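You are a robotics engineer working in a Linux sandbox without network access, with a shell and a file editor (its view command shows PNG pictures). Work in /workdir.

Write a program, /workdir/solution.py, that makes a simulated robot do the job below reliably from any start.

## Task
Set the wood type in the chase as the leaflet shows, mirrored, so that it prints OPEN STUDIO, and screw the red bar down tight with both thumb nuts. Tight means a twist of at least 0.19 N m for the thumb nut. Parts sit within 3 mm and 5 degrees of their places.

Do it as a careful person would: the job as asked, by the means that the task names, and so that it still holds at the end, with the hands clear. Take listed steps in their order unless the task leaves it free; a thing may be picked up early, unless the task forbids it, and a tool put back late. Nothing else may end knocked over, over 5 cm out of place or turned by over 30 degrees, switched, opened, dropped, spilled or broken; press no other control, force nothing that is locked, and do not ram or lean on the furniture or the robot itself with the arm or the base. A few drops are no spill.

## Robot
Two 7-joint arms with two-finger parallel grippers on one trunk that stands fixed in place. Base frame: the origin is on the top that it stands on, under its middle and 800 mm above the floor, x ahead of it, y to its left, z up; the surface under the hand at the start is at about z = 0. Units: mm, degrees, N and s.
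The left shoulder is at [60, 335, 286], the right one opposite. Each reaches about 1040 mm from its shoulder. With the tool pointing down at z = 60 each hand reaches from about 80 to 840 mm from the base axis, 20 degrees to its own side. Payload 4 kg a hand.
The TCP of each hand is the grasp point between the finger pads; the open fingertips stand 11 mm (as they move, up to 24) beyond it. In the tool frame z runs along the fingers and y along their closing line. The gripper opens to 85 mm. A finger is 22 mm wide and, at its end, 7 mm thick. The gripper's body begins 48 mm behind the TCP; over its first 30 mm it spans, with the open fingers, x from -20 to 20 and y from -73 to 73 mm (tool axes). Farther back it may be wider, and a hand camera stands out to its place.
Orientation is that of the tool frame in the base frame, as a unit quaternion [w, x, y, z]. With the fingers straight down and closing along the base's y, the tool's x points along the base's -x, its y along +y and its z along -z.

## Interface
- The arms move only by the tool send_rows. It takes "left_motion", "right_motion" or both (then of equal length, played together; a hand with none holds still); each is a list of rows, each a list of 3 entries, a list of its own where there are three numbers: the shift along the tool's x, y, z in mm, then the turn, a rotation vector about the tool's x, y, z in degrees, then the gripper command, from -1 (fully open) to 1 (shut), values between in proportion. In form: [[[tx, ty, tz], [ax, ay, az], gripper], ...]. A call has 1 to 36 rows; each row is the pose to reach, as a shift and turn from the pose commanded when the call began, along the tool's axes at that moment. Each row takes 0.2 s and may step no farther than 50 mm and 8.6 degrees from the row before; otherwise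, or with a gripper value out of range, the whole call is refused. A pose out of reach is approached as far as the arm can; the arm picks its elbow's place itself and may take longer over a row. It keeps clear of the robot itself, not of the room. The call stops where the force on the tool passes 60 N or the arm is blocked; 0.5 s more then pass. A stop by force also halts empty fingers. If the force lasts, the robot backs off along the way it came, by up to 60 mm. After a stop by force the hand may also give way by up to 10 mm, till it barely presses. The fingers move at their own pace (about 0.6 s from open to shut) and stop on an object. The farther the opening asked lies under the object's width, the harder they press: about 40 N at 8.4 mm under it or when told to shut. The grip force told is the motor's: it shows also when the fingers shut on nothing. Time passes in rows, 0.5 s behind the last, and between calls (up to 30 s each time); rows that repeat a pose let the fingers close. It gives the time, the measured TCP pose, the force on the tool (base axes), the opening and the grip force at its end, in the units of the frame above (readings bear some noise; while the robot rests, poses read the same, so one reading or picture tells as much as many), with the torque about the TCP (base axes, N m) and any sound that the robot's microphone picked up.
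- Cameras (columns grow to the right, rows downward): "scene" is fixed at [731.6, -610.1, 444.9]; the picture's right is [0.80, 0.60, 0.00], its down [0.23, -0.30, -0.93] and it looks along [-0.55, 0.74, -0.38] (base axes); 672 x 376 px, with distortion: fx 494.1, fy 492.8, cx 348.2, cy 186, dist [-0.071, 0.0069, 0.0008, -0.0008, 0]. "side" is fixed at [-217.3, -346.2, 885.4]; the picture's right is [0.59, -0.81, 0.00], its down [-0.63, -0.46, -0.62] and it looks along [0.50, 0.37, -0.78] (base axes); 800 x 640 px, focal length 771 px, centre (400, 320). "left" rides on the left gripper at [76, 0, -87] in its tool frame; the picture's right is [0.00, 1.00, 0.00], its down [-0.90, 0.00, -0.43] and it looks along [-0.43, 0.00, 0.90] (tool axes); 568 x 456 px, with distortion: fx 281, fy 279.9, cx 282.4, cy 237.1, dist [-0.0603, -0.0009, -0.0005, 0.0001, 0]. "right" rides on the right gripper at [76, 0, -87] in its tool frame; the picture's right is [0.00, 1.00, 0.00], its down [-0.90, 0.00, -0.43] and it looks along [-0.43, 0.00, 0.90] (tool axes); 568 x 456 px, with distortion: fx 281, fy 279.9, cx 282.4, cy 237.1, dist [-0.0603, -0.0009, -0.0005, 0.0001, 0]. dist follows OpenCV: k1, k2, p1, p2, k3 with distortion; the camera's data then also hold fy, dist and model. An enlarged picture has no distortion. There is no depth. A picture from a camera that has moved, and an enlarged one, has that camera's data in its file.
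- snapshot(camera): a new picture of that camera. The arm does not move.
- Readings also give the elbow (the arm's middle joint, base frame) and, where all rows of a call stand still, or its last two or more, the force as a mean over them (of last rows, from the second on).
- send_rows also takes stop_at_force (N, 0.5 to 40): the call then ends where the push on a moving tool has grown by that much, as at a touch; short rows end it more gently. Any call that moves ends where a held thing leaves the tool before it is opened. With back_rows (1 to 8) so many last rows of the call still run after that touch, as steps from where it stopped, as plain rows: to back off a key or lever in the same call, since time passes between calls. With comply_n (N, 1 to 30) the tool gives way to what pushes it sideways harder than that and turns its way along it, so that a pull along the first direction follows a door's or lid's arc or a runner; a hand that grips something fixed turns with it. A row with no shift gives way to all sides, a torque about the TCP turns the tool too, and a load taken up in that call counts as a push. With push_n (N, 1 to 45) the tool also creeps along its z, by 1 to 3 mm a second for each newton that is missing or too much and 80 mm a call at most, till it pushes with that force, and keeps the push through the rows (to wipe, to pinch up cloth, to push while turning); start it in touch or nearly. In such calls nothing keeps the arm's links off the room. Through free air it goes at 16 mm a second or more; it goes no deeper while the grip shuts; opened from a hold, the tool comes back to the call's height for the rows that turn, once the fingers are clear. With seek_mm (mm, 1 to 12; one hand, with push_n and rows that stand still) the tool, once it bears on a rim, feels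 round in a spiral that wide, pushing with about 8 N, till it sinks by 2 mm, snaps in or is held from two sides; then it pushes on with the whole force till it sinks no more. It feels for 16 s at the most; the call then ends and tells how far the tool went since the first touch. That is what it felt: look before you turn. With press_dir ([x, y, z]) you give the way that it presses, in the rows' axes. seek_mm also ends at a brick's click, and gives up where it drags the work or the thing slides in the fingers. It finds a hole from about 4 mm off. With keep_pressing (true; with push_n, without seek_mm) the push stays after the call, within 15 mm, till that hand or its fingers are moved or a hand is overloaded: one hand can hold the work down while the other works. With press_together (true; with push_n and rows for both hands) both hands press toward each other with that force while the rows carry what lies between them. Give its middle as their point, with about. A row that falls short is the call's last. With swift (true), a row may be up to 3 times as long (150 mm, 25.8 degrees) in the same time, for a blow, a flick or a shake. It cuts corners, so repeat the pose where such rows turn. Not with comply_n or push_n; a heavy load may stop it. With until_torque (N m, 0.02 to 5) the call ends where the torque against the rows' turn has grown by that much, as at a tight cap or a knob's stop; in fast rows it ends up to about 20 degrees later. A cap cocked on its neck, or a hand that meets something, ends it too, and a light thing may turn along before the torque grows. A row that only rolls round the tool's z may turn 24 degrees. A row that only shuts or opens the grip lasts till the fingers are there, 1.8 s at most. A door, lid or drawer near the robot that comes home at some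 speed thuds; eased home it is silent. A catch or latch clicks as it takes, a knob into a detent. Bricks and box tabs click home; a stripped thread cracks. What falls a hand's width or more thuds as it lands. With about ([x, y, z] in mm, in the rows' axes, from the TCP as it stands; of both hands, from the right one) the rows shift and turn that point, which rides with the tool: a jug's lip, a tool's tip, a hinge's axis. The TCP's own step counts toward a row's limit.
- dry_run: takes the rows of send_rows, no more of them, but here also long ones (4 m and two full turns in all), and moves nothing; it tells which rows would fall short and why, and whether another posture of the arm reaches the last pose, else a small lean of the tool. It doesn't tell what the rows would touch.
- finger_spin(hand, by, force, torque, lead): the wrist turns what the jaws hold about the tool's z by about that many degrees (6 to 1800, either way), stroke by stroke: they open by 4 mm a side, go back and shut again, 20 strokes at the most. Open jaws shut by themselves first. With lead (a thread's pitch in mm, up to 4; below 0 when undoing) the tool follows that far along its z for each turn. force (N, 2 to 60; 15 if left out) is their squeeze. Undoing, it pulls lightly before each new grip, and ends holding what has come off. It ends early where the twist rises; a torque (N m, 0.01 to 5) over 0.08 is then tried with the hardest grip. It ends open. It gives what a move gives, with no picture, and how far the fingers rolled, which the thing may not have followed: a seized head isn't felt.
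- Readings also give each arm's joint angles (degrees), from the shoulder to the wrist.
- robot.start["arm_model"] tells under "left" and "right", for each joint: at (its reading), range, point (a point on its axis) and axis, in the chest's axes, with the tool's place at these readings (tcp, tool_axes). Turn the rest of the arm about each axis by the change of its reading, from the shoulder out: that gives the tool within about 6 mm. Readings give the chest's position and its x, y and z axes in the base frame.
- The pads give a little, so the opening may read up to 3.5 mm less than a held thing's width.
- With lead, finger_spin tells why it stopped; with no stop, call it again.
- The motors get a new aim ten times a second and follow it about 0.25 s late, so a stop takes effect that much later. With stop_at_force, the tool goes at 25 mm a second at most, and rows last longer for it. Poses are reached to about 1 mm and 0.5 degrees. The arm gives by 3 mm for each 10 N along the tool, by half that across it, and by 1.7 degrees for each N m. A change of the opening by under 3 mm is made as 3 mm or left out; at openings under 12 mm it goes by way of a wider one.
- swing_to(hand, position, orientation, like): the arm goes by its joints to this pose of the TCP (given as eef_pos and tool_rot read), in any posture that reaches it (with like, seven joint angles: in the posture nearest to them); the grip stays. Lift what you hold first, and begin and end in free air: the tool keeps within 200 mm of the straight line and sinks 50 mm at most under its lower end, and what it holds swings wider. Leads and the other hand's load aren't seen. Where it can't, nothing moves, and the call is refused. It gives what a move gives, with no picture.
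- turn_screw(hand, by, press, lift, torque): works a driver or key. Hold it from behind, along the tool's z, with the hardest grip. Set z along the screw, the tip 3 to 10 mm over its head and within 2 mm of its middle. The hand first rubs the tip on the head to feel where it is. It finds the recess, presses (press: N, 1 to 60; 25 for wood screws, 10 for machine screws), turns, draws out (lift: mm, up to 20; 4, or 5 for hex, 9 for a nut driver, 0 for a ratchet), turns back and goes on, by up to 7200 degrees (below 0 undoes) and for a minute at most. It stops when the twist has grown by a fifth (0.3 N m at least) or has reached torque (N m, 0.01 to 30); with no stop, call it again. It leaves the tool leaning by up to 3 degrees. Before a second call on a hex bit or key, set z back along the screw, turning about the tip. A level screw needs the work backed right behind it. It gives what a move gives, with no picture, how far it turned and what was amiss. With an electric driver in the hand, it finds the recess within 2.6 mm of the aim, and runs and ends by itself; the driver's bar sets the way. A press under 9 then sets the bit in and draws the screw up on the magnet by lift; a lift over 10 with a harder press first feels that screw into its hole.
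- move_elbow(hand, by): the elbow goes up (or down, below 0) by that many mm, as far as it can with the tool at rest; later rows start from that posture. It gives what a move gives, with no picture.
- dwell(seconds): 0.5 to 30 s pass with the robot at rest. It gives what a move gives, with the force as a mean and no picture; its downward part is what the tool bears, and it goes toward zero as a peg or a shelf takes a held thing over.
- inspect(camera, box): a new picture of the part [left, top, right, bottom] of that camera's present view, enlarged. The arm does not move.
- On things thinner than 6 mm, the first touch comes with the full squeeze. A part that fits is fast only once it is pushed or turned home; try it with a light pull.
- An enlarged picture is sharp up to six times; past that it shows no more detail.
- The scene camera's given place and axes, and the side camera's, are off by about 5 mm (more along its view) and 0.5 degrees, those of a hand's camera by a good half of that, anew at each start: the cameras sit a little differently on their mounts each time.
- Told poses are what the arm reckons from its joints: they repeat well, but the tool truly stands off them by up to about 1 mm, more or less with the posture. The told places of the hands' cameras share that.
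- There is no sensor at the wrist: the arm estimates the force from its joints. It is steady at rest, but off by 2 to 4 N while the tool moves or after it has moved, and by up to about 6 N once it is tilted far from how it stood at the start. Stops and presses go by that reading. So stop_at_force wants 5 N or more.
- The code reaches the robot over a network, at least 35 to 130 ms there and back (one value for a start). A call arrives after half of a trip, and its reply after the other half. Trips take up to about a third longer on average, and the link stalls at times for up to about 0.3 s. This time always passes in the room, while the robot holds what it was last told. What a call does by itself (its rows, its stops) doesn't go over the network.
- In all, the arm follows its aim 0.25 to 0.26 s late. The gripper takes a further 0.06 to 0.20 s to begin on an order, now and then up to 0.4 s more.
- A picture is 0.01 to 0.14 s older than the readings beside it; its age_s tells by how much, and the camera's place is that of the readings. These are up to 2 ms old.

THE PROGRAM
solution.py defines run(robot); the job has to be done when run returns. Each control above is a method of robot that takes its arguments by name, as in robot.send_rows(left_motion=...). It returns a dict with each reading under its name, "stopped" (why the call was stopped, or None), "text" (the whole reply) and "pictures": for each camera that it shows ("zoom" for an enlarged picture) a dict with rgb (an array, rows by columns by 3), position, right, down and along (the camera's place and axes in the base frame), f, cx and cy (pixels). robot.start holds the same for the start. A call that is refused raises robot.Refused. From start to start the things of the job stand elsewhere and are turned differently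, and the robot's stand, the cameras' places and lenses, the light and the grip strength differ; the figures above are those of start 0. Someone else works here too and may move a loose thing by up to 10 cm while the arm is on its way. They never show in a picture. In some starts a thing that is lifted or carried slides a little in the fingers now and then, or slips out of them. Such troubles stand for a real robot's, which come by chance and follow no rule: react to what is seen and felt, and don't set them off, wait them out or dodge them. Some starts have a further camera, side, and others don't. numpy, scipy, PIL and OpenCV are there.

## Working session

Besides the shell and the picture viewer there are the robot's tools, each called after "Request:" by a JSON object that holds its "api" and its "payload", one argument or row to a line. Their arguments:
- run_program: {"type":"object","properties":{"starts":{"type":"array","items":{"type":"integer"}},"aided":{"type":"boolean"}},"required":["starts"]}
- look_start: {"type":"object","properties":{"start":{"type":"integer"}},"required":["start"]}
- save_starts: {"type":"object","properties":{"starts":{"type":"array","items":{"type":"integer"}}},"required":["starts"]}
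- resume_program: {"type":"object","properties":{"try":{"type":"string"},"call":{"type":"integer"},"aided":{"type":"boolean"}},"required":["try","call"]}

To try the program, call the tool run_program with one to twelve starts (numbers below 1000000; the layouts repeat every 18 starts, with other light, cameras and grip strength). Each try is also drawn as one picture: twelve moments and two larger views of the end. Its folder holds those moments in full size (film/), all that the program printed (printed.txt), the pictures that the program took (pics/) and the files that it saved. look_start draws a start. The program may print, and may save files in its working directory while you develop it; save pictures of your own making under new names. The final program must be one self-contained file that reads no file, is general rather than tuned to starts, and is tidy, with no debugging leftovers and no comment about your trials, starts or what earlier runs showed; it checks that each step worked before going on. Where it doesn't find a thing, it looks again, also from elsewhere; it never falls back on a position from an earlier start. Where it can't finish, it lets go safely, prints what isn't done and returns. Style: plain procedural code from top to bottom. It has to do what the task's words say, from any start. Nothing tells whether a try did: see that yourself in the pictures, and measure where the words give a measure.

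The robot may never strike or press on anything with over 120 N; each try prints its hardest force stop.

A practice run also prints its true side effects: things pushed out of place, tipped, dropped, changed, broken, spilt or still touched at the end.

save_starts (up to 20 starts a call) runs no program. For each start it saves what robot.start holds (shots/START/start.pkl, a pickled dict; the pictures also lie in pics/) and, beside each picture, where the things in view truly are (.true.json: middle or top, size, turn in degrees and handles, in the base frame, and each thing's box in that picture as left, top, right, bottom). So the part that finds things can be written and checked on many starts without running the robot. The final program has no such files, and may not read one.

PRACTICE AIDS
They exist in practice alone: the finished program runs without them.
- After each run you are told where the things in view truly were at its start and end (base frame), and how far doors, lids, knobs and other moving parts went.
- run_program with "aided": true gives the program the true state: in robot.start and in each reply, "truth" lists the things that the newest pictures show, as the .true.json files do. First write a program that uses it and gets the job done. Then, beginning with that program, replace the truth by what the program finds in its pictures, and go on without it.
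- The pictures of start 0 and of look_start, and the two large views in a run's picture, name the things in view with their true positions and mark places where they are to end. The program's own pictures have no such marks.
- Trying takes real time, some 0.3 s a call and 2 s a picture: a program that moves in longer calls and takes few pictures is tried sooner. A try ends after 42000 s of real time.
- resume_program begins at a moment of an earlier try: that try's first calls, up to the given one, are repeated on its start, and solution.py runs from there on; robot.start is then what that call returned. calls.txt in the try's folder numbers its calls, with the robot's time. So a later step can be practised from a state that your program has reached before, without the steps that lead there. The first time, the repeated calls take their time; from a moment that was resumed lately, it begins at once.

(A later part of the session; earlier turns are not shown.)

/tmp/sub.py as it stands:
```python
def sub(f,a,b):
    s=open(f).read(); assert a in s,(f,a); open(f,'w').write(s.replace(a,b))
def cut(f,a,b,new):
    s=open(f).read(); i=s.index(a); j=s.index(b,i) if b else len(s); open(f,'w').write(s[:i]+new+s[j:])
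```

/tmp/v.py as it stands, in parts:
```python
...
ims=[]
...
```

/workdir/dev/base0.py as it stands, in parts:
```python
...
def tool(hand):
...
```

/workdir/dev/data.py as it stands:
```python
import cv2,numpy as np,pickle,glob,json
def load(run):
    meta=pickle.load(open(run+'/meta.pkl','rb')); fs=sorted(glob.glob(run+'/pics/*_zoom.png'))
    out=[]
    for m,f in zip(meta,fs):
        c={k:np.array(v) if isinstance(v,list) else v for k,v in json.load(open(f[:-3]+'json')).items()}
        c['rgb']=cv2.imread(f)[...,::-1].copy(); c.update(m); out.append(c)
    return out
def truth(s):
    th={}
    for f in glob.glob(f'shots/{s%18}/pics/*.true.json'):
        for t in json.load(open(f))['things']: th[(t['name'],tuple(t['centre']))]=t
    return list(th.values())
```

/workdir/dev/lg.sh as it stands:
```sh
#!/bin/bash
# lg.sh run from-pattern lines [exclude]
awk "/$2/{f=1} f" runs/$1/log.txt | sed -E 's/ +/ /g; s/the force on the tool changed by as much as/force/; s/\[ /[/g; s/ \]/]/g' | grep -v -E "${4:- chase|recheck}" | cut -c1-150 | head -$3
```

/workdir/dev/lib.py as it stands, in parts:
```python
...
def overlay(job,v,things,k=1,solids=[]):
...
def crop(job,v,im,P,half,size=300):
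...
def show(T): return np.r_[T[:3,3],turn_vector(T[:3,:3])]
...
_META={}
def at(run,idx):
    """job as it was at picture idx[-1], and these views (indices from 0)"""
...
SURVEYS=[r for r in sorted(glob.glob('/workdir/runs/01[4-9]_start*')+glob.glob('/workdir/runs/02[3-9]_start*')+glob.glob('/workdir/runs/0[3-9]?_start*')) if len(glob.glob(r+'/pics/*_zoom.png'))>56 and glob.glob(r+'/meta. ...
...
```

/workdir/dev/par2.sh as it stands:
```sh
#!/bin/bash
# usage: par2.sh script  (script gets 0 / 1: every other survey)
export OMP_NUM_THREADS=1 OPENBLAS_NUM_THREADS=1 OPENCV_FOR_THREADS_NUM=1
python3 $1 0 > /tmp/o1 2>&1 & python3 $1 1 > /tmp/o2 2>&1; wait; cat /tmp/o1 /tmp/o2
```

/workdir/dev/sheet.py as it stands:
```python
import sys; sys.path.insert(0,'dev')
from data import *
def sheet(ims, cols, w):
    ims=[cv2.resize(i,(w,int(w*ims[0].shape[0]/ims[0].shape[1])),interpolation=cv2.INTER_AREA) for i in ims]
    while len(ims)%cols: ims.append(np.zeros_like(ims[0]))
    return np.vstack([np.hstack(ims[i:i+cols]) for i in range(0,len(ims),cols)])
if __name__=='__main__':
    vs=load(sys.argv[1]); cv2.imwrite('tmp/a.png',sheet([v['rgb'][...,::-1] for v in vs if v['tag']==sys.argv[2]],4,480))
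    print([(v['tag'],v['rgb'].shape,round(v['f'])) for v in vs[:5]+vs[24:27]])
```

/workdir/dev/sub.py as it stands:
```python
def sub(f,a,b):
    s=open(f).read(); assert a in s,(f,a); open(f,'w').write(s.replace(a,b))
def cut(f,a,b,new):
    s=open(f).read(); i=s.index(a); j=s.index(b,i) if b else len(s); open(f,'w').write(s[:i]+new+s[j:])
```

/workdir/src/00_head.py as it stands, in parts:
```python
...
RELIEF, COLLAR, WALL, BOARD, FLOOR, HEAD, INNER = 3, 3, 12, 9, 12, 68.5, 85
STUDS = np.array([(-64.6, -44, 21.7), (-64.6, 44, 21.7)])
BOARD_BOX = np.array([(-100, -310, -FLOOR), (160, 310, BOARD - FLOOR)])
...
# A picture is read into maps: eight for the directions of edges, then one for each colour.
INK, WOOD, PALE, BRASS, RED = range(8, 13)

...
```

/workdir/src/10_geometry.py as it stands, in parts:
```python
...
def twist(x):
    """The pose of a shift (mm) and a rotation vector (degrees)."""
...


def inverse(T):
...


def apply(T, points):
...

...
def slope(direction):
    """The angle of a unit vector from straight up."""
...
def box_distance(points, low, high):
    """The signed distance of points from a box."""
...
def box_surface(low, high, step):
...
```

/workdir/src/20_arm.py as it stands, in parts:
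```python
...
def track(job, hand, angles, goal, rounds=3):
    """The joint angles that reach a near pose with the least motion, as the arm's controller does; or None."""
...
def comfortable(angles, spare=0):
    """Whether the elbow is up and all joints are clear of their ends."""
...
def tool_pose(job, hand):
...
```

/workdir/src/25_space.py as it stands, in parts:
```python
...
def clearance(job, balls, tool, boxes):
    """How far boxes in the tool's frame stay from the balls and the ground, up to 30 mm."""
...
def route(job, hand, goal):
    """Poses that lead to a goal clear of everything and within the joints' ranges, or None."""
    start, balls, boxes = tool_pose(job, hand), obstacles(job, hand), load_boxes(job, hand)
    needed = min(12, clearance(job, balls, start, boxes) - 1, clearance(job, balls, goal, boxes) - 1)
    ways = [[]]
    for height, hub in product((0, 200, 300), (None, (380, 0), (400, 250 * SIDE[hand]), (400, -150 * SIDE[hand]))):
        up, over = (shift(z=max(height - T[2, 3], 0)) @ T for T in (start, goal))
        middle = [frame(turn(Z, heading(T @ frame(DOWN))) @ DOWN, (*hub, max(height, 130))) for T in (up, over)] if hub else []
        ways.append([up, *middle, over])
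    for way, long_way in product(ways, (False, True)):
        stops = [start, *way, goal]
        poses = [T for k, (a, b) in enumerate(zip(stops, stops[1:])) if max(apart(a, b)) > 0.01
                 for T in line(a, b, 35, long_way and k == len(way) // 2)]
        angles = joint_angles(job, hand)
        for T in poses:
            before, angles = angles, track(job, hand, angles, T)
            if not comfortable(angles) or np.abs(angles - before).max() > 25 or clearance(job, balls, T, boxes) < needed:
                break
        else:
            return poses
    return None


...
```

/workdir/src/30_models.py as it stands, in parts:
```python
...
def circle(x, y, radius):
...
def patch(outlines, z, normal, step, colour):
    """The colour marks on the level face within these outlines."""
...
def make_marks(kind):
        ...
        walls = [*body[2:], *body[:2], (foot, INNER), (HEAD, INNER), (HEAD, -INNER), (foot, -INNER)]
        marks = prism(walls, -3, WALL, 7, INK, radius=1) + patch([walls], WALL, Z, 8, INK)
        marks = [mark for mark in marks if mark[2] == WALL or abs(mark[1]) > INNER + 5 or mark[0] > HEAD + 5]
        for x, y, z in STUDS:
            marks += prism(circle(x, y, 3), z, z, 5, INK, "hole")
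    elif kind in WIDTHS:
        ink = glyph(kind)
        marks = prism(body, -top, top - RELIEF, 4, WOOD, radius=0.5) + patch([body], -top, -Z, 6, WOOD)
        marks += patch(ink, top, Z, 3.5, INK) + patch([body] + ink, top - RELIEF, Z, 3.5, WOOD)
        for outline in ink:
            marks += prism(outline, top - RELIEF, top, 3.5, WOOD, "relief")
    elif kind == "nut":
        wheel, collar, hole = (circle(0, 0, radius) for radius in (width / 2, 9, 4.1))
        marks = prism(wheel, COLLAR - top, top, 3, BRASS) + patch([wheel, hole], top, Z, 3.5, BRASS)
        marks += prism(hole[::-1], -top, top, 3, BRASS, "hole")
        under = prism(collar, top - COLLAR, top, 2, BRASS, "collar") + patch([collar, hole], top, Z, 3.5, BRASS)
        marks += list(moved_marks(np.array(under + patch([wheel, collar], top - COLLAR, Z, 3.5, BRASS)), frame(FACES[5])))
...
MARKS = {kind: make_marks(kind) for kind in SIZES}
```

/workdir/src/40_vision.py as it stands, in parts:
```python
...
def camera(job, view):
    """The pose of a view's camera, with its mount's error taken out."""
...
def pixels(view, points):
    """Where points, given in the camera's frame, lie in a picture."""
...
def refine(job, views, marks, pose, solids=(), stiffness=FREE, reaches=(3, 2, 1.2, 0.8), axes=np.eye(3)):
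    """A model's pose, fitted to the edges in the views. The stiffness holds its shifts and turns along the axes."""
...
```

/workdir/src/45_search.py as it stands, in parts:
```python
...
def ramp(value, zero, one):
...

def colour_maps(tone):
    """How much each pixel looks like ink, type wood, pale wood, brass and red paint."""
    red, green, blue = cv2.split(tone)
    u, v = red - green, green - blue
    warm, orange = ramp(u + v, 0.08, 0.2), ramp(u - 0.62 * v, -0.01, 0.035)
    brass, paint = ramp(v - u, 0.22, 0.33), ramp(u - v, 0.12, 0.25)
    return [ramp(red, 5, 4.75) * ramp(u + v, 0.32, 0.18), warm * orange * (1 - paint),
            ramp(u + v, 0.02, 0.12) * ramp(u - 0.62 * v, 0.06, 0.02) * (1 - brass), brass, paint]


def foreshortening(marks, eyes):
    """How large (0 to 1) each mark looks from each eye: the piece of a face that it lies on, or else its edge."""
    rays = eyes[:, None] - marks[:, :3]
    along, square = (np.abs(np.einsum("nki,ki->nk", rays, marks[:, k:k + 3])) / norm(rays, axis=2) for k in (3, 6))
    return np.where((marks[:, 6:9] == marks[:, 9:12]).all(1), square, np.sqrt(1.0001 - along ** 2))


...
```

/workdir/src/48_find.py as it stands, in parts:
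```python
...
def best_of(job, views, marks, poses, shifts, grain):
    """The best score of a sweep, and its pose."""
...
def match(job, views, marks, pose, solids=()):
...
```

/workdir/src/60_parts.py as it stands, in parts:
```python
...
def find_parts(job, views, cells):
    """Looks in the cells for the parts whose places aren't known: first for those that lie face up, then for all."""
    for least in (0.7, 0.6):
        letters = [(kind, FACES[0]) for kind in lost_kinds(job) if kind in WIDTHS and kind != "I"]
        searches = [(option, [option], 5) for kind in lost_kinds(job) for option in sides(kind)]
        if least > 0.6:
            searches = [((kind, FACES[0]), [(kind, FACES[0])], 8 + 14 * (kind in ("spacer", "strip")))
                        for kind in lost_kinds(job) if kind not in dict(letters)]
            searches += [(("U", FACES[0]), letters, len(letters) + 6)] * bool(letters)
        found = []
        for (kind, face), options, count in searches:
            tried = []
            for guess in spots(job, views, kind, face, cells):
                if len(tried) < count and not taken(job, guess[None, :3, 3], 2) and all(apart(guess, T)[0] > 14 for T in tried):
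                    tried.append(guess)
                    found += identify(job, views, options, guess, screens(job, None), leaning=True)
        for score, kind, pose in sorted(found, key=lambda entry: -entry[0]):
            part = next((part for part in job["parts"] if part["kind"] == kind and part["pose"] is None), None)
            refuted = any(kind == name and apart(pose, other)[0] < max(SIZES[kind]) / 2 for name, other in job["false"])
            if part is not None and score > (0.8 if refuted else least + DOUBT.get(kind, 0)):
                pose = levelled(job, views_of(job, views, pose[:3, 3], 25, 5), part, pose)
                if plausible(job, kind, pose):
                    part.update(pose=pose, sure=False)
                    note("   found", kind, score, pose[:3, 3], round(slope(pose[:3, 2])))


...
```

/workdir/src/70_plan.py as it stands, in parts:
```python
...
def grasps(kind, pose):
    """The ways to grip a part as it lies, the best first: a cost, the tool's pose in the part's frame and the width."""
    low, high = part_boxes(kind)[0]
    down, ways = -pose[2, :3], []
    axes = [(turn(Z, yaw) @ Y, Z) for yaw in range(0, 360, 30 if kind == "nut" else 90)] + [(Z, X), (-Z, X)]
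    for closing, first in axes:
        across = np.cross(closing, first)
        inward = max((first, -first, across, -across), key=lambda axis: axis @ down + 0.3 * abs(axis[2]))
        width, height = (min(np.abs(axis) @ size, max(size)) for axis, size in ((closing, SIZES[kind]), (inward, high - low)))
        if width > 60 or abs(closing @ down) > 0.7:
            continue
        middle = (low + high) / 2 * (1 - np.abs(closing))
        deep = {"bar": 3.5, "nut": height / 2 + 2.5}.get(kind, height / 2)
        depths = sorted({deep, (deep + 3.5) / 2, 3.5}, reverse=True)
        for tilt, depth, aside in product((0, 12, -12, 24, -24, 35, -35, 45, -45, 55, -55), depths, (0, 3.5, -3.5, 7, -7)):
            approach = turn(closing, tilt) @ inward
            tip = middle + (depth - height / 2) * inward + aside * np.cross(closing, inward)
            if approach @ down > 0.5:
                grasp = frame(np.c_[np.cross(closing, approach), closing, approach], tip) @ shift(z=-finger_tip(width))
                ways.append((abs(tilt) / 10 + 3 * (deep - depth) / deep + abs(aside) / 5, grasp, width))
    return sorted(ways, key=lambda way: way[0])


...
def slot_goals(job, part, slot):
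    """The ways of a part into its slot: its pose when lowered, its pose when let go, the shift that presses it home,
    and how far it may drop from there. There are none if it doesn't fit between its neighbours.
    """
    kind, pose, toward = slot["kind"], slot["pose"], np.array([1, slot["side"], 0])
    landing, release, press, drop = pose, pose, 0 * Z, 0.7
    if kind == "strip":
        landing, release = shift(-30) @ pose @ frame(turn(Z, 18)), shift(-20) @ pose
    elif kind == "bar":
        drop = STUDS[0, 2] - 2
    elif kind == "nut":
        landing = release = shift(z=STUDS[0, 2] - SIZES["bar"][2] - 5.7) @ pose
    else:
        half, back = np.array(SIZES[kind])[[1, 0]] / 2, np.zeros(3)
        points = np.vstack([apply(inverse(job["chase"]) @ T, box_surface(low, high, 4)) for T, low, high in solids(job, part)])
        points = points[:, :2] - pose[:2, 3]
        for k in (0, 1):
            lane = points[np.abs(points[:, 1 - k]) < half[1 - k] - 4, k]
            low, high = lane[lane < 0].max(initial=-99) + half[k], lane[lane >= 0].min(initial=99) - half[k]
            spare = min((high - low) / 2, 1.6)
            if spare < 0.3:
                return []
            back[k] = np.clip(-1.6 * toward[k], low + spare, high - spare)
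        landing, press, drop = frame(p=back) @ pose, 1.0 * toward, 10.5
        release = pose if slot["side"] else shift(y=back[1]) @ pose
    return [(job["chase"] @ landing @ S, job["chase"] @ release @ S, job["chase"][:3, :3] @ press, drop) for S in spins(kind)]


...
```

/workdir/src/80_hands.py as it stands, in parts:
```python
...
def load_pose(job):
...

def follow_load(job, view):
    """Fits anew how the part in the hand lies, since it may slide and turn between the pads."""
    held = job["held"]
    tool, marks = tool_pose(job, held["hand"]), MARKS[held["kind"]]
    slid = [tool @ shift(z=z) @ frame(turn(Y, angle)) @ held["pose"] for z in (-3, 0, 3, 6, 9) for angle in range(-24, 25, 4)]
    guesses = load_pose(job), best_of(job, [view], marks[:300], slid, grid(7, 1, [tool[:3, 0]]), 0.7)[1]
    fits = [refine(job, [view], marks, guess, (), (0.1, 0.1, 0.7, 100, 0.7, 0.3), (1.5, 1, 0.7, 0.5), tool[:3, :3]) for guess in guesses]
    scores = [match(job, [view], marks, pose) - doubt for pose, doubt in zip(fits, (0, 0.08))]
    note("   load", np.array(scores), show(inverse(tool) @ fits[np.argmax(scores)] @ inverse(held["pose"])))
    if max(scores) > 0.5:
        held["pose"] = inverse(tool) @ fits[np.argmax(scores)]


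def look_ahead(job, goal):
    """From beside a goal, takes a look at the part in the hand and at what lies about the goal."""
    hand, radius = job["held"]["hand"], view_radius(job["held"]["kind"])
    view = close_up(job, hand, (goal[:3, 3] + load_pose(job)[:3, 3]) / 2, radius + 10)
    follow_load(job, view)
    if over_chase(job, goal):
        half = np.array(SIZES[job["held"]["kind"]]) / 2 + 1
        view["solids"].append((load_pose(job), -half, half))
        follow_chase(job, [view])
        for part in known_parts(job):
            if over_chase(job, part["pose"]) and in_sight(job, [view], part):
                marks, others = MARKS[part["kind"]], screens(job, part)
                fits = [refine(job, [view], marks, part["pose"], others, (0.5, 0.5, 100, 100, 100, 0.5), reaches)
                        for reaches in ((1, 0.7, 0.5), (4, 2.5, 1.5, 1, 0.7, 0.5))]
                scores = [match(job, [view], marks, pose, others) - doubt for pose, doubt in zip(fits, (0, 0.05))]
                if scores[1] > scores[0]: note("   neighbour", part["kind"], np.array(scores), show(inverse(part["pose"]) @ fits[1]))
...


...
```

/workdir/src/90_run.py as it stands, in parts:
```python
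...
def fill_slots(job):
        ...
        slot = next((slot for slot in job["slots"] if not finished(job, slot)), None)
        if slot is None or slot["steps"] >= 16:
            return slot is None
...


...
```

View /workdir/tmp/a.png

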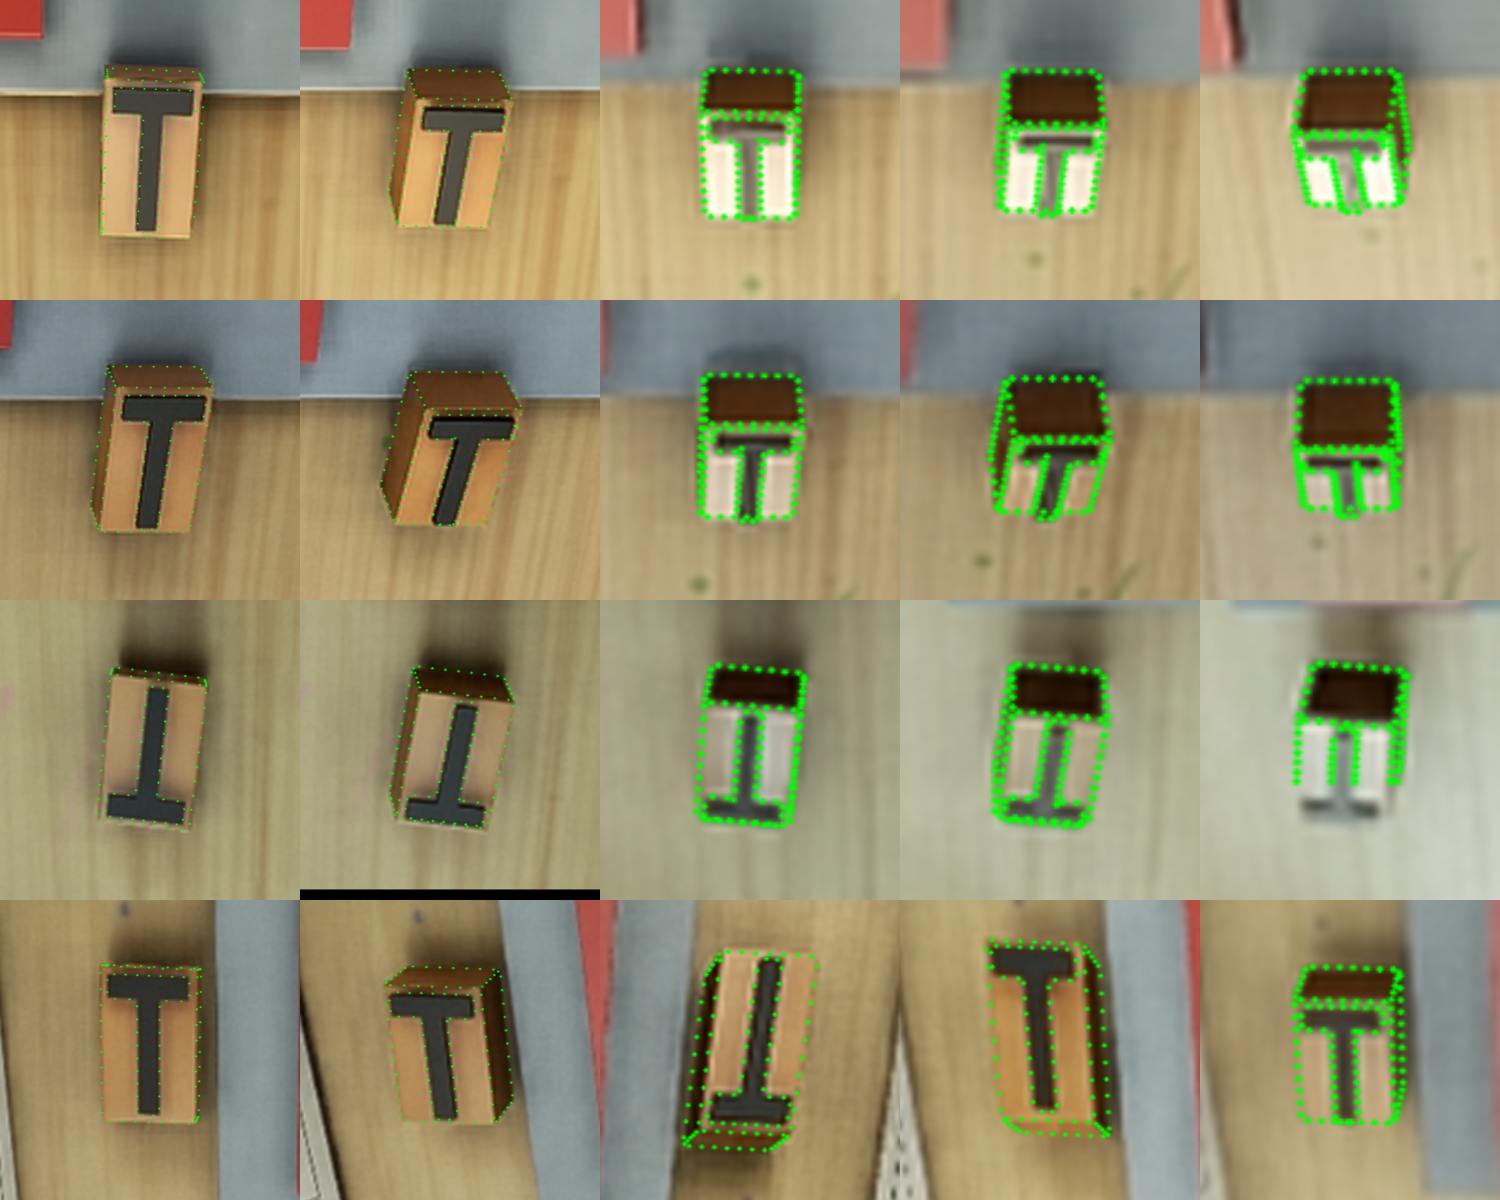

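```bash
cd /workdir && python3 - <<'E'
import sys; sys.path.insert(0,'dev')
from sub import *
sub('src/00_head.py','INK, WOOD, PALE, BRASS, RED = range(8, 13)','INK, WOOD, PALE, BRASS, RED, SHOULDER = range(8, 14)')
sub('src/30_models.py','patch([body] + ink, top - RELIEF, Z, 3.5, WOOD)','patch([body] + ink, top - RELIEF, Z, 3.5, SHOULDER)')
cut('src/45_search.py','def colour_maps','def foreshort','''def colour_maps(tone):
    """How much each pixel looks like ink, type wood, pale wood, brass, red paint and a letter's lit shoulder."""
    red, green, blue = cv2.split(tone)
    u, v = red - green, green - blue
    brass, paint = ramp(v - u, 0.22, 0.33), ramp(u - v, 0.12, 0.25)
    wood = ramp(u + v, 0.08, 0.2) * ramp(u - 0.62 * v, -0.01, 0.035) * (1 - paint)
    pale = ramp(u + v, 0.02, 0.12) * ramp(u - 0.62 * v, 0.06, 0.02) * (1 - brass)
    return [ramp(red, 5, 4.75) * ramp(u + v, 0.32, 0.18), wood, pale, brass, paint, np.maximum(wood, 0.7 * pale)]


''')
E
sed -i 's/; _,full=at.*$//; /for v in (vs+vs)/,$d; s/,\[sweep(job,v,shown.*$/)/' /tmp/v.py; python3 /tmp/v.py
```

```text
018_start50 [362. 377.  17.] 179.0 5 0.76 [ 0.29 -1.38 -3.38 13.59  0.68 -0.38] [[(16, 2)], [(7, 4)]]
018_start35 [301. 424.  17.] 180.0 5 0.81 [-0.08 -0.67 -0.08 16.22  0.12 -0.32] [[(20, 12)], [(12, 9)]]
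023_start37 [384. 463.  12.] -7.0 5 0.76 [-0.21  0.03 -0.56  0.    0.    0.2 ] [[(20, 9)], [(1, 5)]]
018_start38 [484. 304.  12.] 178.0 5 0.79 [ 0.47  1.59  1.62 -0.    0.   -0.16] [[(10, 10)], [(0, 4), (17, 16)]]
```

```bash
cd /workdir && python3 - <<'E'
import sys; sys.path.insert(0,'dev')
from sub import *
sub('src/60_parts.py','letters, len(letters) + 6)]','letters, len(letters) + 14)]')
sub('src/60_parts.py','[(option, [option], 5) for kind','[(option, [option], 7) for kind')
sub('src/60_parts.py','8 + 14 * (kind in ("spacer", "strip")))','8 + 14 * (kind == "spacer"))')
E
dev/lg.sh 023_start36 " I step 1" 75 " chase|recheck|no route" | cut -c1-135
```

```text
[996 #163] I step 1 [440.25 298.94 6.93]
[1001 #165] recognise I as I 0.82 0.57 [0.17 -1.5 2.48 0.45 0.53 -0.79] 90
[1001 #165] plan I staged 1.39 1
[1007 #166] reach I left 0.76 [-0.58 0.59] 50.0
[1014 #166] send left stopped in row 12 (left hand): force [] F [2.8, -2.6, 0.3] off 3.1 0.5
[1016 #166] I step 2 [441.13 297.04 6.76]
[1021 #168] recognise I as I 0.84 0.84 [0. 0. 0. 0. 0. 0.] 91
[1021 #168] plan I staged 2.6 2
[1026 #169] reach I left 0.79 [0.13 -0.21] 50.0
[1034 #169] send left stopped in row 12 (left hand): force [] F [-0.3, -0.4, -0.7] off 5.6 0.1
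[1035 #169] I step 3 [440.94 296.78 6.31]
[1038 #171] recognise I as I 0.87 0.87 [0. 0. 0. 0. 0. 0.] 92
[1038 #171] plan I staged 2.6 1
[1048 #172] reach I left 0.83 [2.95 1.46] 50.0
[1055 #172] send left stopped in row 12 (left hand): force [] F [-0.6, 1.6, -1.5] off 9.9 0.3
[1056 #172] I step 4 [443.6 298.47 6.08]
[1067 #174] recognise I as I 0.87 0.7 [-0.28 -2.2 -0.06 0.27 -1.69 -0.26] 90
[1067 #174] plan I staged 3.8 1
[1073 #175] reach I left 0.91 [-1.04 0.66] 50.0
[1087 #175] gripped 42.0 42.6 [0.4, 2.2, -0.2]
[1091 #176] load [0.77 0.82] [4.66 -0. 0.06 -0.01 -16.01 -0.05]
[1098 #176] send left stopped in row 18 (left hand): force [] F [1.9, 1.9, 0.3] off 10.6 0.1
[1101 #176] I step 5 [361.56 130.51 17.67]
[1106 #178] recognise I as I 0.88 0.79 [1.8 -0.53 1.41 22.68 -1.18 -178.03] 90
[1106 #178] plan I staged 1.4 3
[1118 #179] reach I left 0.93 [0.55 2.01] 31.0
[1131 #179] gripped 23.0 23.2 [0.4, 0.5, -0.6]
[1134 #180] load [0.93 0.78] [0.25 0.59 0.06 0. -0.04 0.29]
[1145 #180] landing I [-1.05 1.09 0.23] [1.1, -0.2, -1.1]
[1148 #180] N step 3 [304.67 145.51 23.5]
[1151 #182] I step 6 [388.85 120.88 15.77]
[1157 #184] recognise I as I 0.85 0.73 [-0.17 2.1 -0.07 0.14 -1.35 0.26] 90
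[1157 #184] plan I staged 0.0 6
[1172 #185] reach I left 0.83 [0.03 -0.25] 58.0
[1185 #185] gripped 42.0 42.6 [0.6, -0.4, -1.5]
[1189 #186] load [0.72 0.69] [-0.97 0.16 0.05 -0. -0.03 -0.13]
[1200 #186] landing I [-0.36 0.37 -0.28] [0.3, -1.0, 0.4]
[1203 #186] I step 7 [309.71 -39.62 15.56]
[1206 #188] recognise I as I 0.89 0.89 [0. 0. 0. 0. 0. 0.] 91
[1206 #188] plan I staged 4.88 1
[1224 #189] reach I left 0.73 [-0.19 1.47] 50.0
[1237 #189] gripped 42.0 42.6 [1.1, -0.7, -2.7]
[1240 #190] load [0.77 0.74] [0.12 0.43 -0.03 -0. 0.03 0.32]
[1242 #191] load [0.78 0.76] [0.12 -0.17 -0.04 -0. 0. 0.26]
[1253 #191] landing I [0.04 0.23 -0.45] [-1.0, 0.9, -0.2]
[1256 #191] I step 8 [290.05 -39.72 15.57]
[1260 #193] recognise I as I 0.9 0.9 [0. 0. 0. 0. 0. 0.] 91
[1260 #193] plan I staged 4.88 1
[1275 #194] reach I left 0.68 [-0.18 0.89] 50.0
[1288 #194] gripped 42.0 42.6 [0.7, -1.5, -0.8]
[1294 #195] load [0.88 0.73] [-0.46 0.53 0.15 -0. 0.13 -0.31]
[1304 #195] landing I [-0.82 0.17 -0.42] [0.5, 1.8, 1.7]
[1307 #195] I step 9 [329.1 -79.85 20.58]
[1326 #197] recognise I as I 0.89 0.79 [-0.14 -1.89 -0.62 0. -0. -0.25] 0
[1326 #197] plan I final 0.97 4
[1331 #198] reach I left 0.88 [0.79 0.73] 58.0
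[1344 #198] gripped 42.0 42.6 [1.2, 0.3, -1.5]
[1348 #199] load [0.77 0.69] [-0.52 1.03 0.06 0. 0.09 0.04]
[1358 #199] landing I [-0.04 0.29 -0.04] [0.3, 0.6, -0.2]
[1362 #199] I step 10 [248.39 144.04 23.56]
[1366 #201] recognise I as I 0.87 0.55 [-2.2 1.06 0.12 0.12 0.25 -177.16] 0
[1366 #201] misfit [-0.54 -1.05 0.] 2.52
[1382 #201] stroke [-0. -0. -4.] 1.04 [0.2, -0.4, -0.3]
[1384 #201] stroke [0.07 5.97 0.] 0.47 [-0.3, -2.1, -1.0]
[1386 #201] stroke [-0.06 -5. -0.] 0.58 [-0.1, 2.0, -0.5]
[1387 #201] I step 11 [249. 143.94 23.5]
[1391 #203] misfit [-0.24 0.08 -0.] 0.09
[1391 #203] D step 1 [169.19 -128.24 20.5]
[1402 #205] recognise D as D 0.88 0.88 [0.04 -0.01 -0.37 -0. -0. -0.03] 0
[1402 #205] plan D final 0.0 2
[1415 #206] reach D left 0.92 [0.6 -1.87] 58
[1429 #206] gripped 42 42.6 [1.0, -0.5, -1.6]
[1434 #207] load [0.8 0.72] [-0.7 0.47 -0.03 0. -0.05 0.07]
[1444 #207] landing D [-0.55 0.1 0.2] [-1.1, -0.4, -0.2]
[1448 #207] D step 2 [246.58 122.48 23.61]
```

```bash
cd /workdir && cat > /tmp/v.py <<'E'
exec(open('/workdir/dev/lib.py').read())
ims=[]
for i in (163,165,168,171,174,175):
    job,(v,)=at('runs/023_start36',[i]); h=job['held']; p=[p for p in job['parts'] if p['kind']=='I'][0]
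    P=p['pose'] if h is None else v['tool']@h['pose']
    im=overlay(job,v,[('I',P)])
    rim=apply(job['chase'],box_surface(BOARD_BOX[0]*(1,1,0)-(0,0,3),BOARD_BOX[1],6)); rim=rim[box_distance(apply(inverse(job['chase']),rim)[:,:2],*BOARD_BOX[:,:2])>-1]
    for pts,c in((rim,(255,0,0)),(job['room'],(0,0,255))):
        L=apply(inverse(camera(job,v)),pts)
        for q in pixels(v,L[L[:,2]>20]): cv2.circle(im,tuple(q.astype(int).tolist()),1,c,-1)
    ims.append(im); print(i,show(v['tool']),round(slope(-v['tool'][:3,2])),show(P))
cv2.imwrite('tmp/a.png',sheet(ims,3,560))
E
python3 /tmp/v.py
```

```text
163 [ 386.1   247.6   101.8  -179.65   -0.9     0.18] 0 [440.25 298.94   6.93  22.97  87.22 -21.97]
165 [ 443.5   294.9    85.   -173.94   45.87    0.72] 0 [441.7  296.44   6.76  22.86  87.88 -22.86]
168 [433.3  301.8   82.2  171.16 -43.86  16.69] 11 [440.81 296.99   6.31  22.75  88.65 -22.23]
171 [434.1  300.7   82.    41.99 164.72  -2.9 ] 10 [440.65 297.     6.08  23.22  89.64 -21.99]
174 [419.6  309.2   78.   165.57 -42.27  34.76] 24 [442.1  296.55   6.77  22.7   87.91 -22.7 ]
175 [358.5  131.9   82.3  154.59 -64.2   32.87] 24 [361.02 129.25  61.82  35.09  84.88 -35.5 ]
```

View /workdir/tmp/a.png

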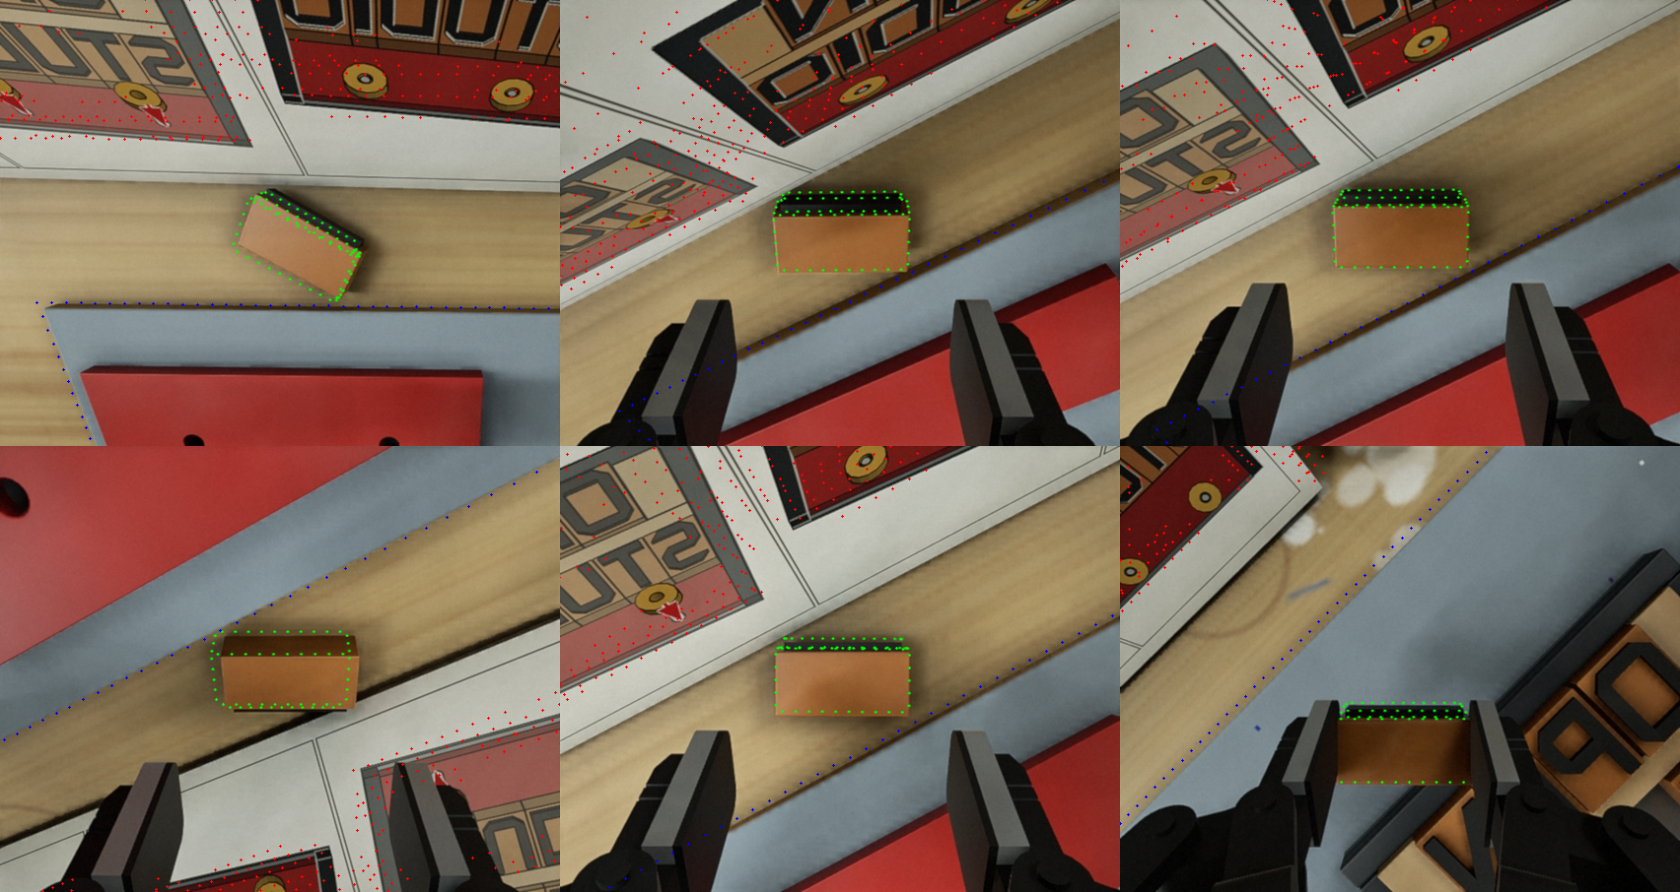

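```bash
cd /workdir && python3 - <<'E'
import sys; sys.path.insert(0,'dev')
from sub import *
cut('src/80_hands.py','    slid = [tool','    note("   load"','''    slid = [tool @ twist((0, 0, z, 0, angle, 0)) @ held["pose"] for z in (-3, 0, 3, 6, 9) for angle in range(-24, 25, 4)]
    shifts = np.array(list(product(range(-7, 8), range(-3, 4)))) @ tool[:3, :2].T
    guesses = [load_pose(job)] + [best_of(job, [view], marks[:300], poses, shifts, 0.7)[1] for poses in ([load_pose(job)], slid)]
    fits = [refine(job, [view], marks, guess, (), (0.1, 0.1, 0.7, 100, 0.7, 0.3), (1.5, 1, 0.7, 0.5), tool[:3, :3]) for guess in guesses]
    scores = [match(job, [view], marks, pose) - doubt for pose, doubt in zip(fits, (0, 0.03, 0.1))]
''')
sub('src/70_plan.py','{"bar": 3.5, "nut"','{"bar": 4.8, "nut"')
sub('src/70_plan.py','drop = STUDS[0, 2] - 2','drop = STUDS[0, 2] - 0.9')
sub('src/25_space.py','''        for T in poses:
            before, angles = angles, track(job, hand, angles, T)
            if not comfortable(angles) or np.abs(angles - before).max() > 25 or clearance(job, balls, T, boxes) < needed:
''','''        for k, T in enumerate(poses):
            before, angles = angles, track(job, hand, angles, T)
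            if (not comfortable(angles, min(4 * k - 12, 0)) or np.abs(angles - before).max() > 25
                    or clearance(job, balls, T, boxes) < needed):
''')
sub('src/90_run.py','slot["steps"] >= 16','slot["steps"] >= 24')
E
cat > dev/t_load.py <<'E'
exec(open('/workdir/dev/lib.py').read())
LOG=[]
def note(*a): LOG.append(a)
for run in SURVEYS[int(sys.argv[1])::2]:
    if int(run.split('/')[-1][:3])<17: continue
    at(run,[0]); meta=_META[run][0]; n=0
    for i,m in enumerate(meta):
        if m['held'] is None: continue
        job,(v,)=at(run,[i]); LOG.clear(); follow_load(job,v); _,sc,d=LOG[0]; n+=1
        if sc.argmax() or sc.max()<0.7 or abs(d).max()>2.5: print(run[14:],i,m['held']['kind'],sc,d.round(1))
    del _META[run]
E
dev/par2.sh dev/t_load.py
```

```text
017_start7 131 O [0.68 0.54 0.53] [-0.  -0.9  0.  -0.  -0.1  0.2]
018_start34 73 spacer [0.79 0.83 0.76] [-1.  -0.6  0.   0.  -0.   0.1]
018_start38 66 O [0.64 0.79 0.72] [ 2.   0.7 -0.3  0.  -0.  -0.3]
018_start38 111 N [0.65 0.76 0.73] [ 0.9  0.4  0.   0.   0.  -0.1]
018_start33 90 E [0.49 0.76 0.64] [ 2.7 -1.3  0.  -0.   0.1  0.2]
018_start35 116 N [0.57 0.74 0.67] [-2.5  1.  -0.2 -0.  -0.1 -0.1]
018_start40 117 T [0.73 0.74 0.64] [ 0.8 -2.   0.  -0.  -0.  -0.4]
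018_start40 121 T [0.71 0.81 0.64] [ 0.7 -1.8  0.1  0.  -0.1 -0. ]
018_start40 125 T [0.52 0.63 0.74] [-2.7  0.6  9.   0.   0.1 -0.1]
018_start40 147 I [0.6 0.6 0.5] [ 0.4  2.1 -0.  -0.   0.   0.1]
018_start40 153 D [0.67 0.73 0.76] [ 0.1  0.6  3.2  0.  -3.9  0.2]
023_start36 70 O [0.55 0.56 0.63] [-5.3  0.9  3.  -0.1 20.   0.3]
023_start36 156 O [0.71 0.78 0.64] [-0.9  1.6  0.  -0.   0.3 -0. ]
023_start36 160 O [0.69 0.8  0.73] [ 0.3  1.7  0.  -0.  -0.1 -0.3]
023_start36 198 I [0.78 0.81 0.74] [-0.5  2.4  0.1 -0.   0.1  0.1]
023_start36 245 U [0.78 0.89 0.75] [-0.6  2.2 -0.1 -0.   0.1  0.1]
023_start36 251 bar [0.47 0.87 0.8 ] [-0.5  2.3  0.3 -0.   0.  -0. ]
023_start36 252 bar [0.66 0.63 0.65] [ 0.6 -0.2  0.  -0.   0.   0.1]
023_start36 263 bar [0.47 0.88 0.81] [ 0.5  2.5  0.2 -0.  -0.2 -0.1]
023_start36 264 bar [0.65 0.62 0.64] [-0.1 -0.2 -0.   0.   0.  -0. ]
023_start36 300 nut [0.33 0.5  0.59] [-4.8  0.8  6.  -0.  16.   0. ]
023_start39 85 E [0.63 0.56 0.74] [-4.2  0.6  3.   0.  16.2 -0. ]
023_start39 96 E [0.69 0.88 0.65] [-2.6  0.8 -0.3  0.  -0.1 -0. ]
023_start39 214 nut [0.47 0.56 0.49] [ 1.7 -1.   0.  -0.   0.  -0. ]
023_start39 225 nut [0.54 0.53 0.6 ] [-4.8 -0.2 -0.   0.  15.9 -0.1]
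023_start39 234 nut [0.44 0.37 0.41] [-0.4  0.9 -0.  -0.  -0.   0. ]
023_start42 66 O [0.79 0.79 0.73] [-1.6 -0.4 -0.3 -0.  -0.2 -0.3]
023_start42 86 E [0.47 0.76 0.71] [-1.7  1.3 -0.1  0.   0.1 -0.1]
023_start42 112 T [0.8  0.84 0.66] [ 0.1  1.2 -0.2 -0.   0.2 -0.2]
```

```bash
cd /workdir && cat > /tmp/v.py <<'E'
exec(open('/workdir/dev/lib.py').read())
A,B=[],[]
for run,i in (('023_start39',85),('018_start40',125),('018_start40',153),('023_start36',70),('018_start40',147)):
    job,(v,)=at('runs/'+run,[i]); h=job['held']; P=v['tool']@h['pose']
    A.append(crop(job,v,overlay(job,v,[(h['kind'],P)],2),P[:3,3],40,360)); follow_load(job,v)
    B.append(crop(job,v,overlay(job,v,[(h['kind'],v['tool']@h['pose'])],2),P[:3,3],40,360))
cv2.imwrite('tmp/a.png',sheet(A+B,5,360))
E
python3 /tmp/v.py
```

```text
(no output)
```

View /workdir/tmp/a.png

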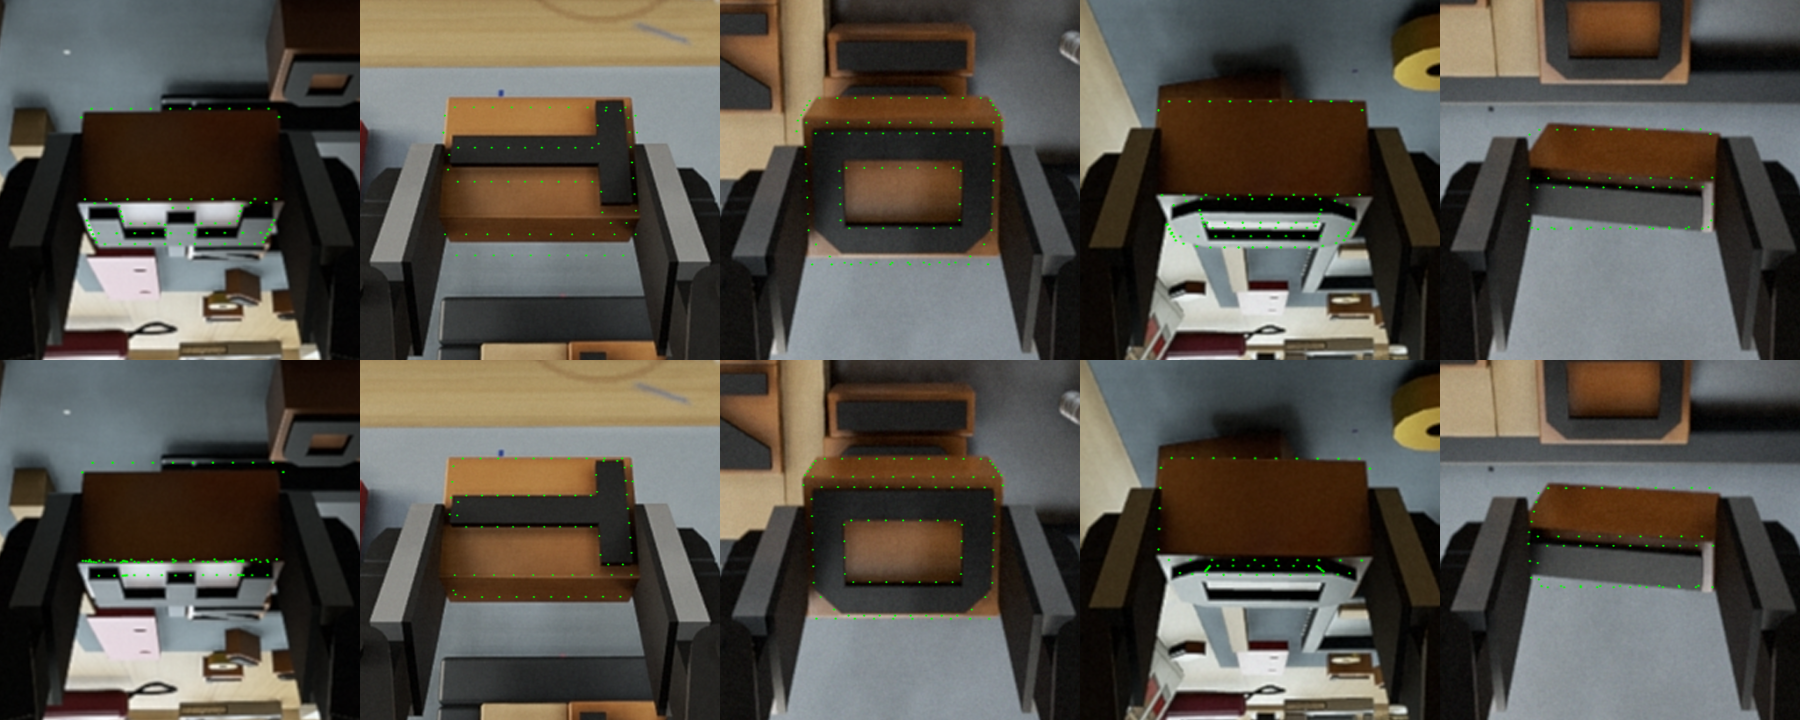

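```bash
cd /workdir && python3 - <<'E'
import sys; sys.path.insert(0,'dev')
from sub import *
cut('src/80_hands.py','def follow_load','def look_ahead','''def follow_load(job, view):
    """Fits anew how the part in the hand lies. It may slide and turn between the pads: the more, the less likely."""
    held = job["held"]
    tool, marks = tool_pose(job, held["hand"]), MARKS[held["kind"]]
    shifts = np.array(list(product(range(-7, 8), range(-3, 4)))) @ tool[:3, :2].T
    fits = []
    for z, angle in product((0, -3, 3, 6, 9), range(-24, 25, 4)):
        slid = tool @ twist((0, 0, z, 0, angle, 0)) @ held["pose"]
        score, guess = best_of(job, [view], marks[:300], [slid], shifts, 0.7)
        fits.append((score - 0.008 * abs(angle) - 0.01 * abs(z), 0.03 + 0.008 * abs(angle) + 0.01 * abs(z), guess))
    fits = [(0, 0, load_pose(job)), *sorted(fits, key=lambda fit: -fit[0])[:3]]
    poses = [refine(job, [view], marks, guess, (), (0.1, 0.1, 0.7, 100, 0.7, 0.3), (1.5, 1, 0.7, 0.5), tool[:3, :3]) for *_, guess in fits]
    scores = [match(job, [view], marks, pose) - doubt for pose, (_, doubt, _) in zip(poses, fits)]
    note("   load", np.array(scores), show(inverse(tool) @ poses[np.argmax(scores)] @ inverse(held["pose"])))
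    if max(scores) > 0.5:
        held["pose"] = inverse(tool) @ poses[np.argmax(scores)]


''')
E
time dev/par2.sh dev/t_load.py
```

```text
017_start7 98 strip [0.83 0.81 0.84 0.72] [-0.6 -1.1  3.   0.  -0.   0.2]
017_start7 131 O [0.68 0.54 0.54 0.62] [-0.  -0.9  0.  -0.  -0.1  0.2]
017_start7 178 nut [0.72 0.69 0.76 0.71] [-1.2 -0.3  0.1  0.   4.  -0. ]
018_start34 73 spacer [0.79 0.83 0.79 0.67] [-1.  -0.6  0.   0.  -0.   0.1]
018_start34 86 N [0.74 0.75 0.71 0.68] [ 1.3  0.9 -2.9 -0.   0.1  0.3]
018_start38 66 O [0.64 0.79 0.73 0.7 ] [ 2.   0.7 -0.3  0.  -0.  -0.3]
018_start38 111 N [0.65 0.76 0.58 0.62] [ 0.9  0.4  0.   0.   0.  -0.1]
023_start37 73 spacer [0.79 0.81 0.77 0.76] [ 1.8 -0.3 -0.   0.  -4.   0.2]
023_start41 80 spacer [0.84 0.79 0.85 0.8 ] [-2.4 -0.1  2.9 -0.  -0.   0. ]
023_start41 200 strip [0.84 0.81 0.85 0.72] [ 0.2 -1.   3.1  0.  -0.1  0.2]
018_start33 90 E [0.49 0.76 0.73 0.68] [ 2.7 -1.3  0.  -0.   0.1  0.2]
018_start33 102 strip [0.88 0.89 0.85 0.9 ] [ 1.2  1.  -0.1  0.  -3.9  0.1]
018_start35 116 N [0.57 0.74 0.67 0.74] [-2.5  1.  -0.2 -0.  -0.1 -0.1]
018_start40 117 T [0.73 0.76 0.67 0.74] [-1.5 -1.4  3.  -0.  -0.1 -0.1]
018_start40 121 T [0.71 0.81 0.79 0.65] [ 0.7 -1.8  0.1  0.  -0.1 -0. ]
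018_start40 125 T [0.52 0.63 0.86 0.83] [ 1.  -0.4  3.2 -0.   0.1 -0.1]
018_start40 147 I [0.6  0.6  0.54 0.48] [ 0.4  2.1 -0.  -0.   0.   0.1]
018_start40 153 D [0.67 0.73 0.81 0.76] [-0.4  0.7  3.2  0.   0.   0.2]
023_start36 70 O [0.55 0.67 0.66 0.66] [-1.5 -0.5 -0.1 -0.1 16.4  1. ]
023_start36 156 O [0.71 0.78 0.68 0.63] [-0.9  1.6  0.  -0.   0.3 -0. ]
023_start36 160 O [0.69 0.8  0.66 0.63] [ 0.3  1.7  0.  -0.  -0.1 -0.3]
023_start36 198 I [0.78 0.81 0.79 0.73] [-0.5  2.4  0.1 -0.   0.1  0.1]
023_start36 245 U [0.78 0.89 0.83 0.82] [-0.6  2.2 -0.1 -0.   0.1  0.1]
023_start36 251 bar [0.47 0.87 0.64 0.57] [-0.5  2.3  0.3 -0.   0.  -0. ]
023_start36 252 bar [0.66 0.63 0.69 0.67] [ 1.6  0.6 -3.2 -0.  -0.2  0. ]
023_start36 263 bar [0.47 0.88 0.75 0.61] [ 0.5  2.5  0.2 -0.  -0.2 -0.1]
023_start36 264 bar [0.65 0.68 0.62 0.58] [ 0.8  0.6 -3.1 -0.  -0.1 -0.1]
023_start36 300 nut [0.33 0.5  0.56 0.58] [ 0.8  1.2  3.  -0.   4.   0. ]
023_start39 85 E [0.63 0.6  0.51 0.66] [-4.3  0.6  3.   0.  16.3 -0.2]
023_start39 96 E [0.69 0.88 0.84 0.81] [-2.6  0.8 -0.3  0.  -0.1 -0. ]
023_start39 214 nut [0.47 0.56 0.58 0.53] [-0.6 -0.4  3.   0.  -0.   0.1]
023_start39 225 nut [0.54 0.53 0.51 0.52] [-0.   0.2  0.  -0.  -0.   0. ]
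023_start39 234 nut [0.44 0.37 0.37 0.42] [-0.4  0.9 -0.  -0.  -0.   0. ]
023_start42 66 O [0.79 0.77 0.79 0.66] [-1.6 -0.4 -0.3 -0.  -0.2 -0.3]
023_start42 86 E [0.47 0.76 0.75 0.58] [-1.7  1.3 -0.1  0.   0.1 -0.1]
023_start42 112 T [0.8  0.84 0.81 0.7 ] [ 0.1  1.2 -0.2 -0.   0.2 -0.2]
real	0m9.188s
user	0m17.023s
sys	0m0.301s
```

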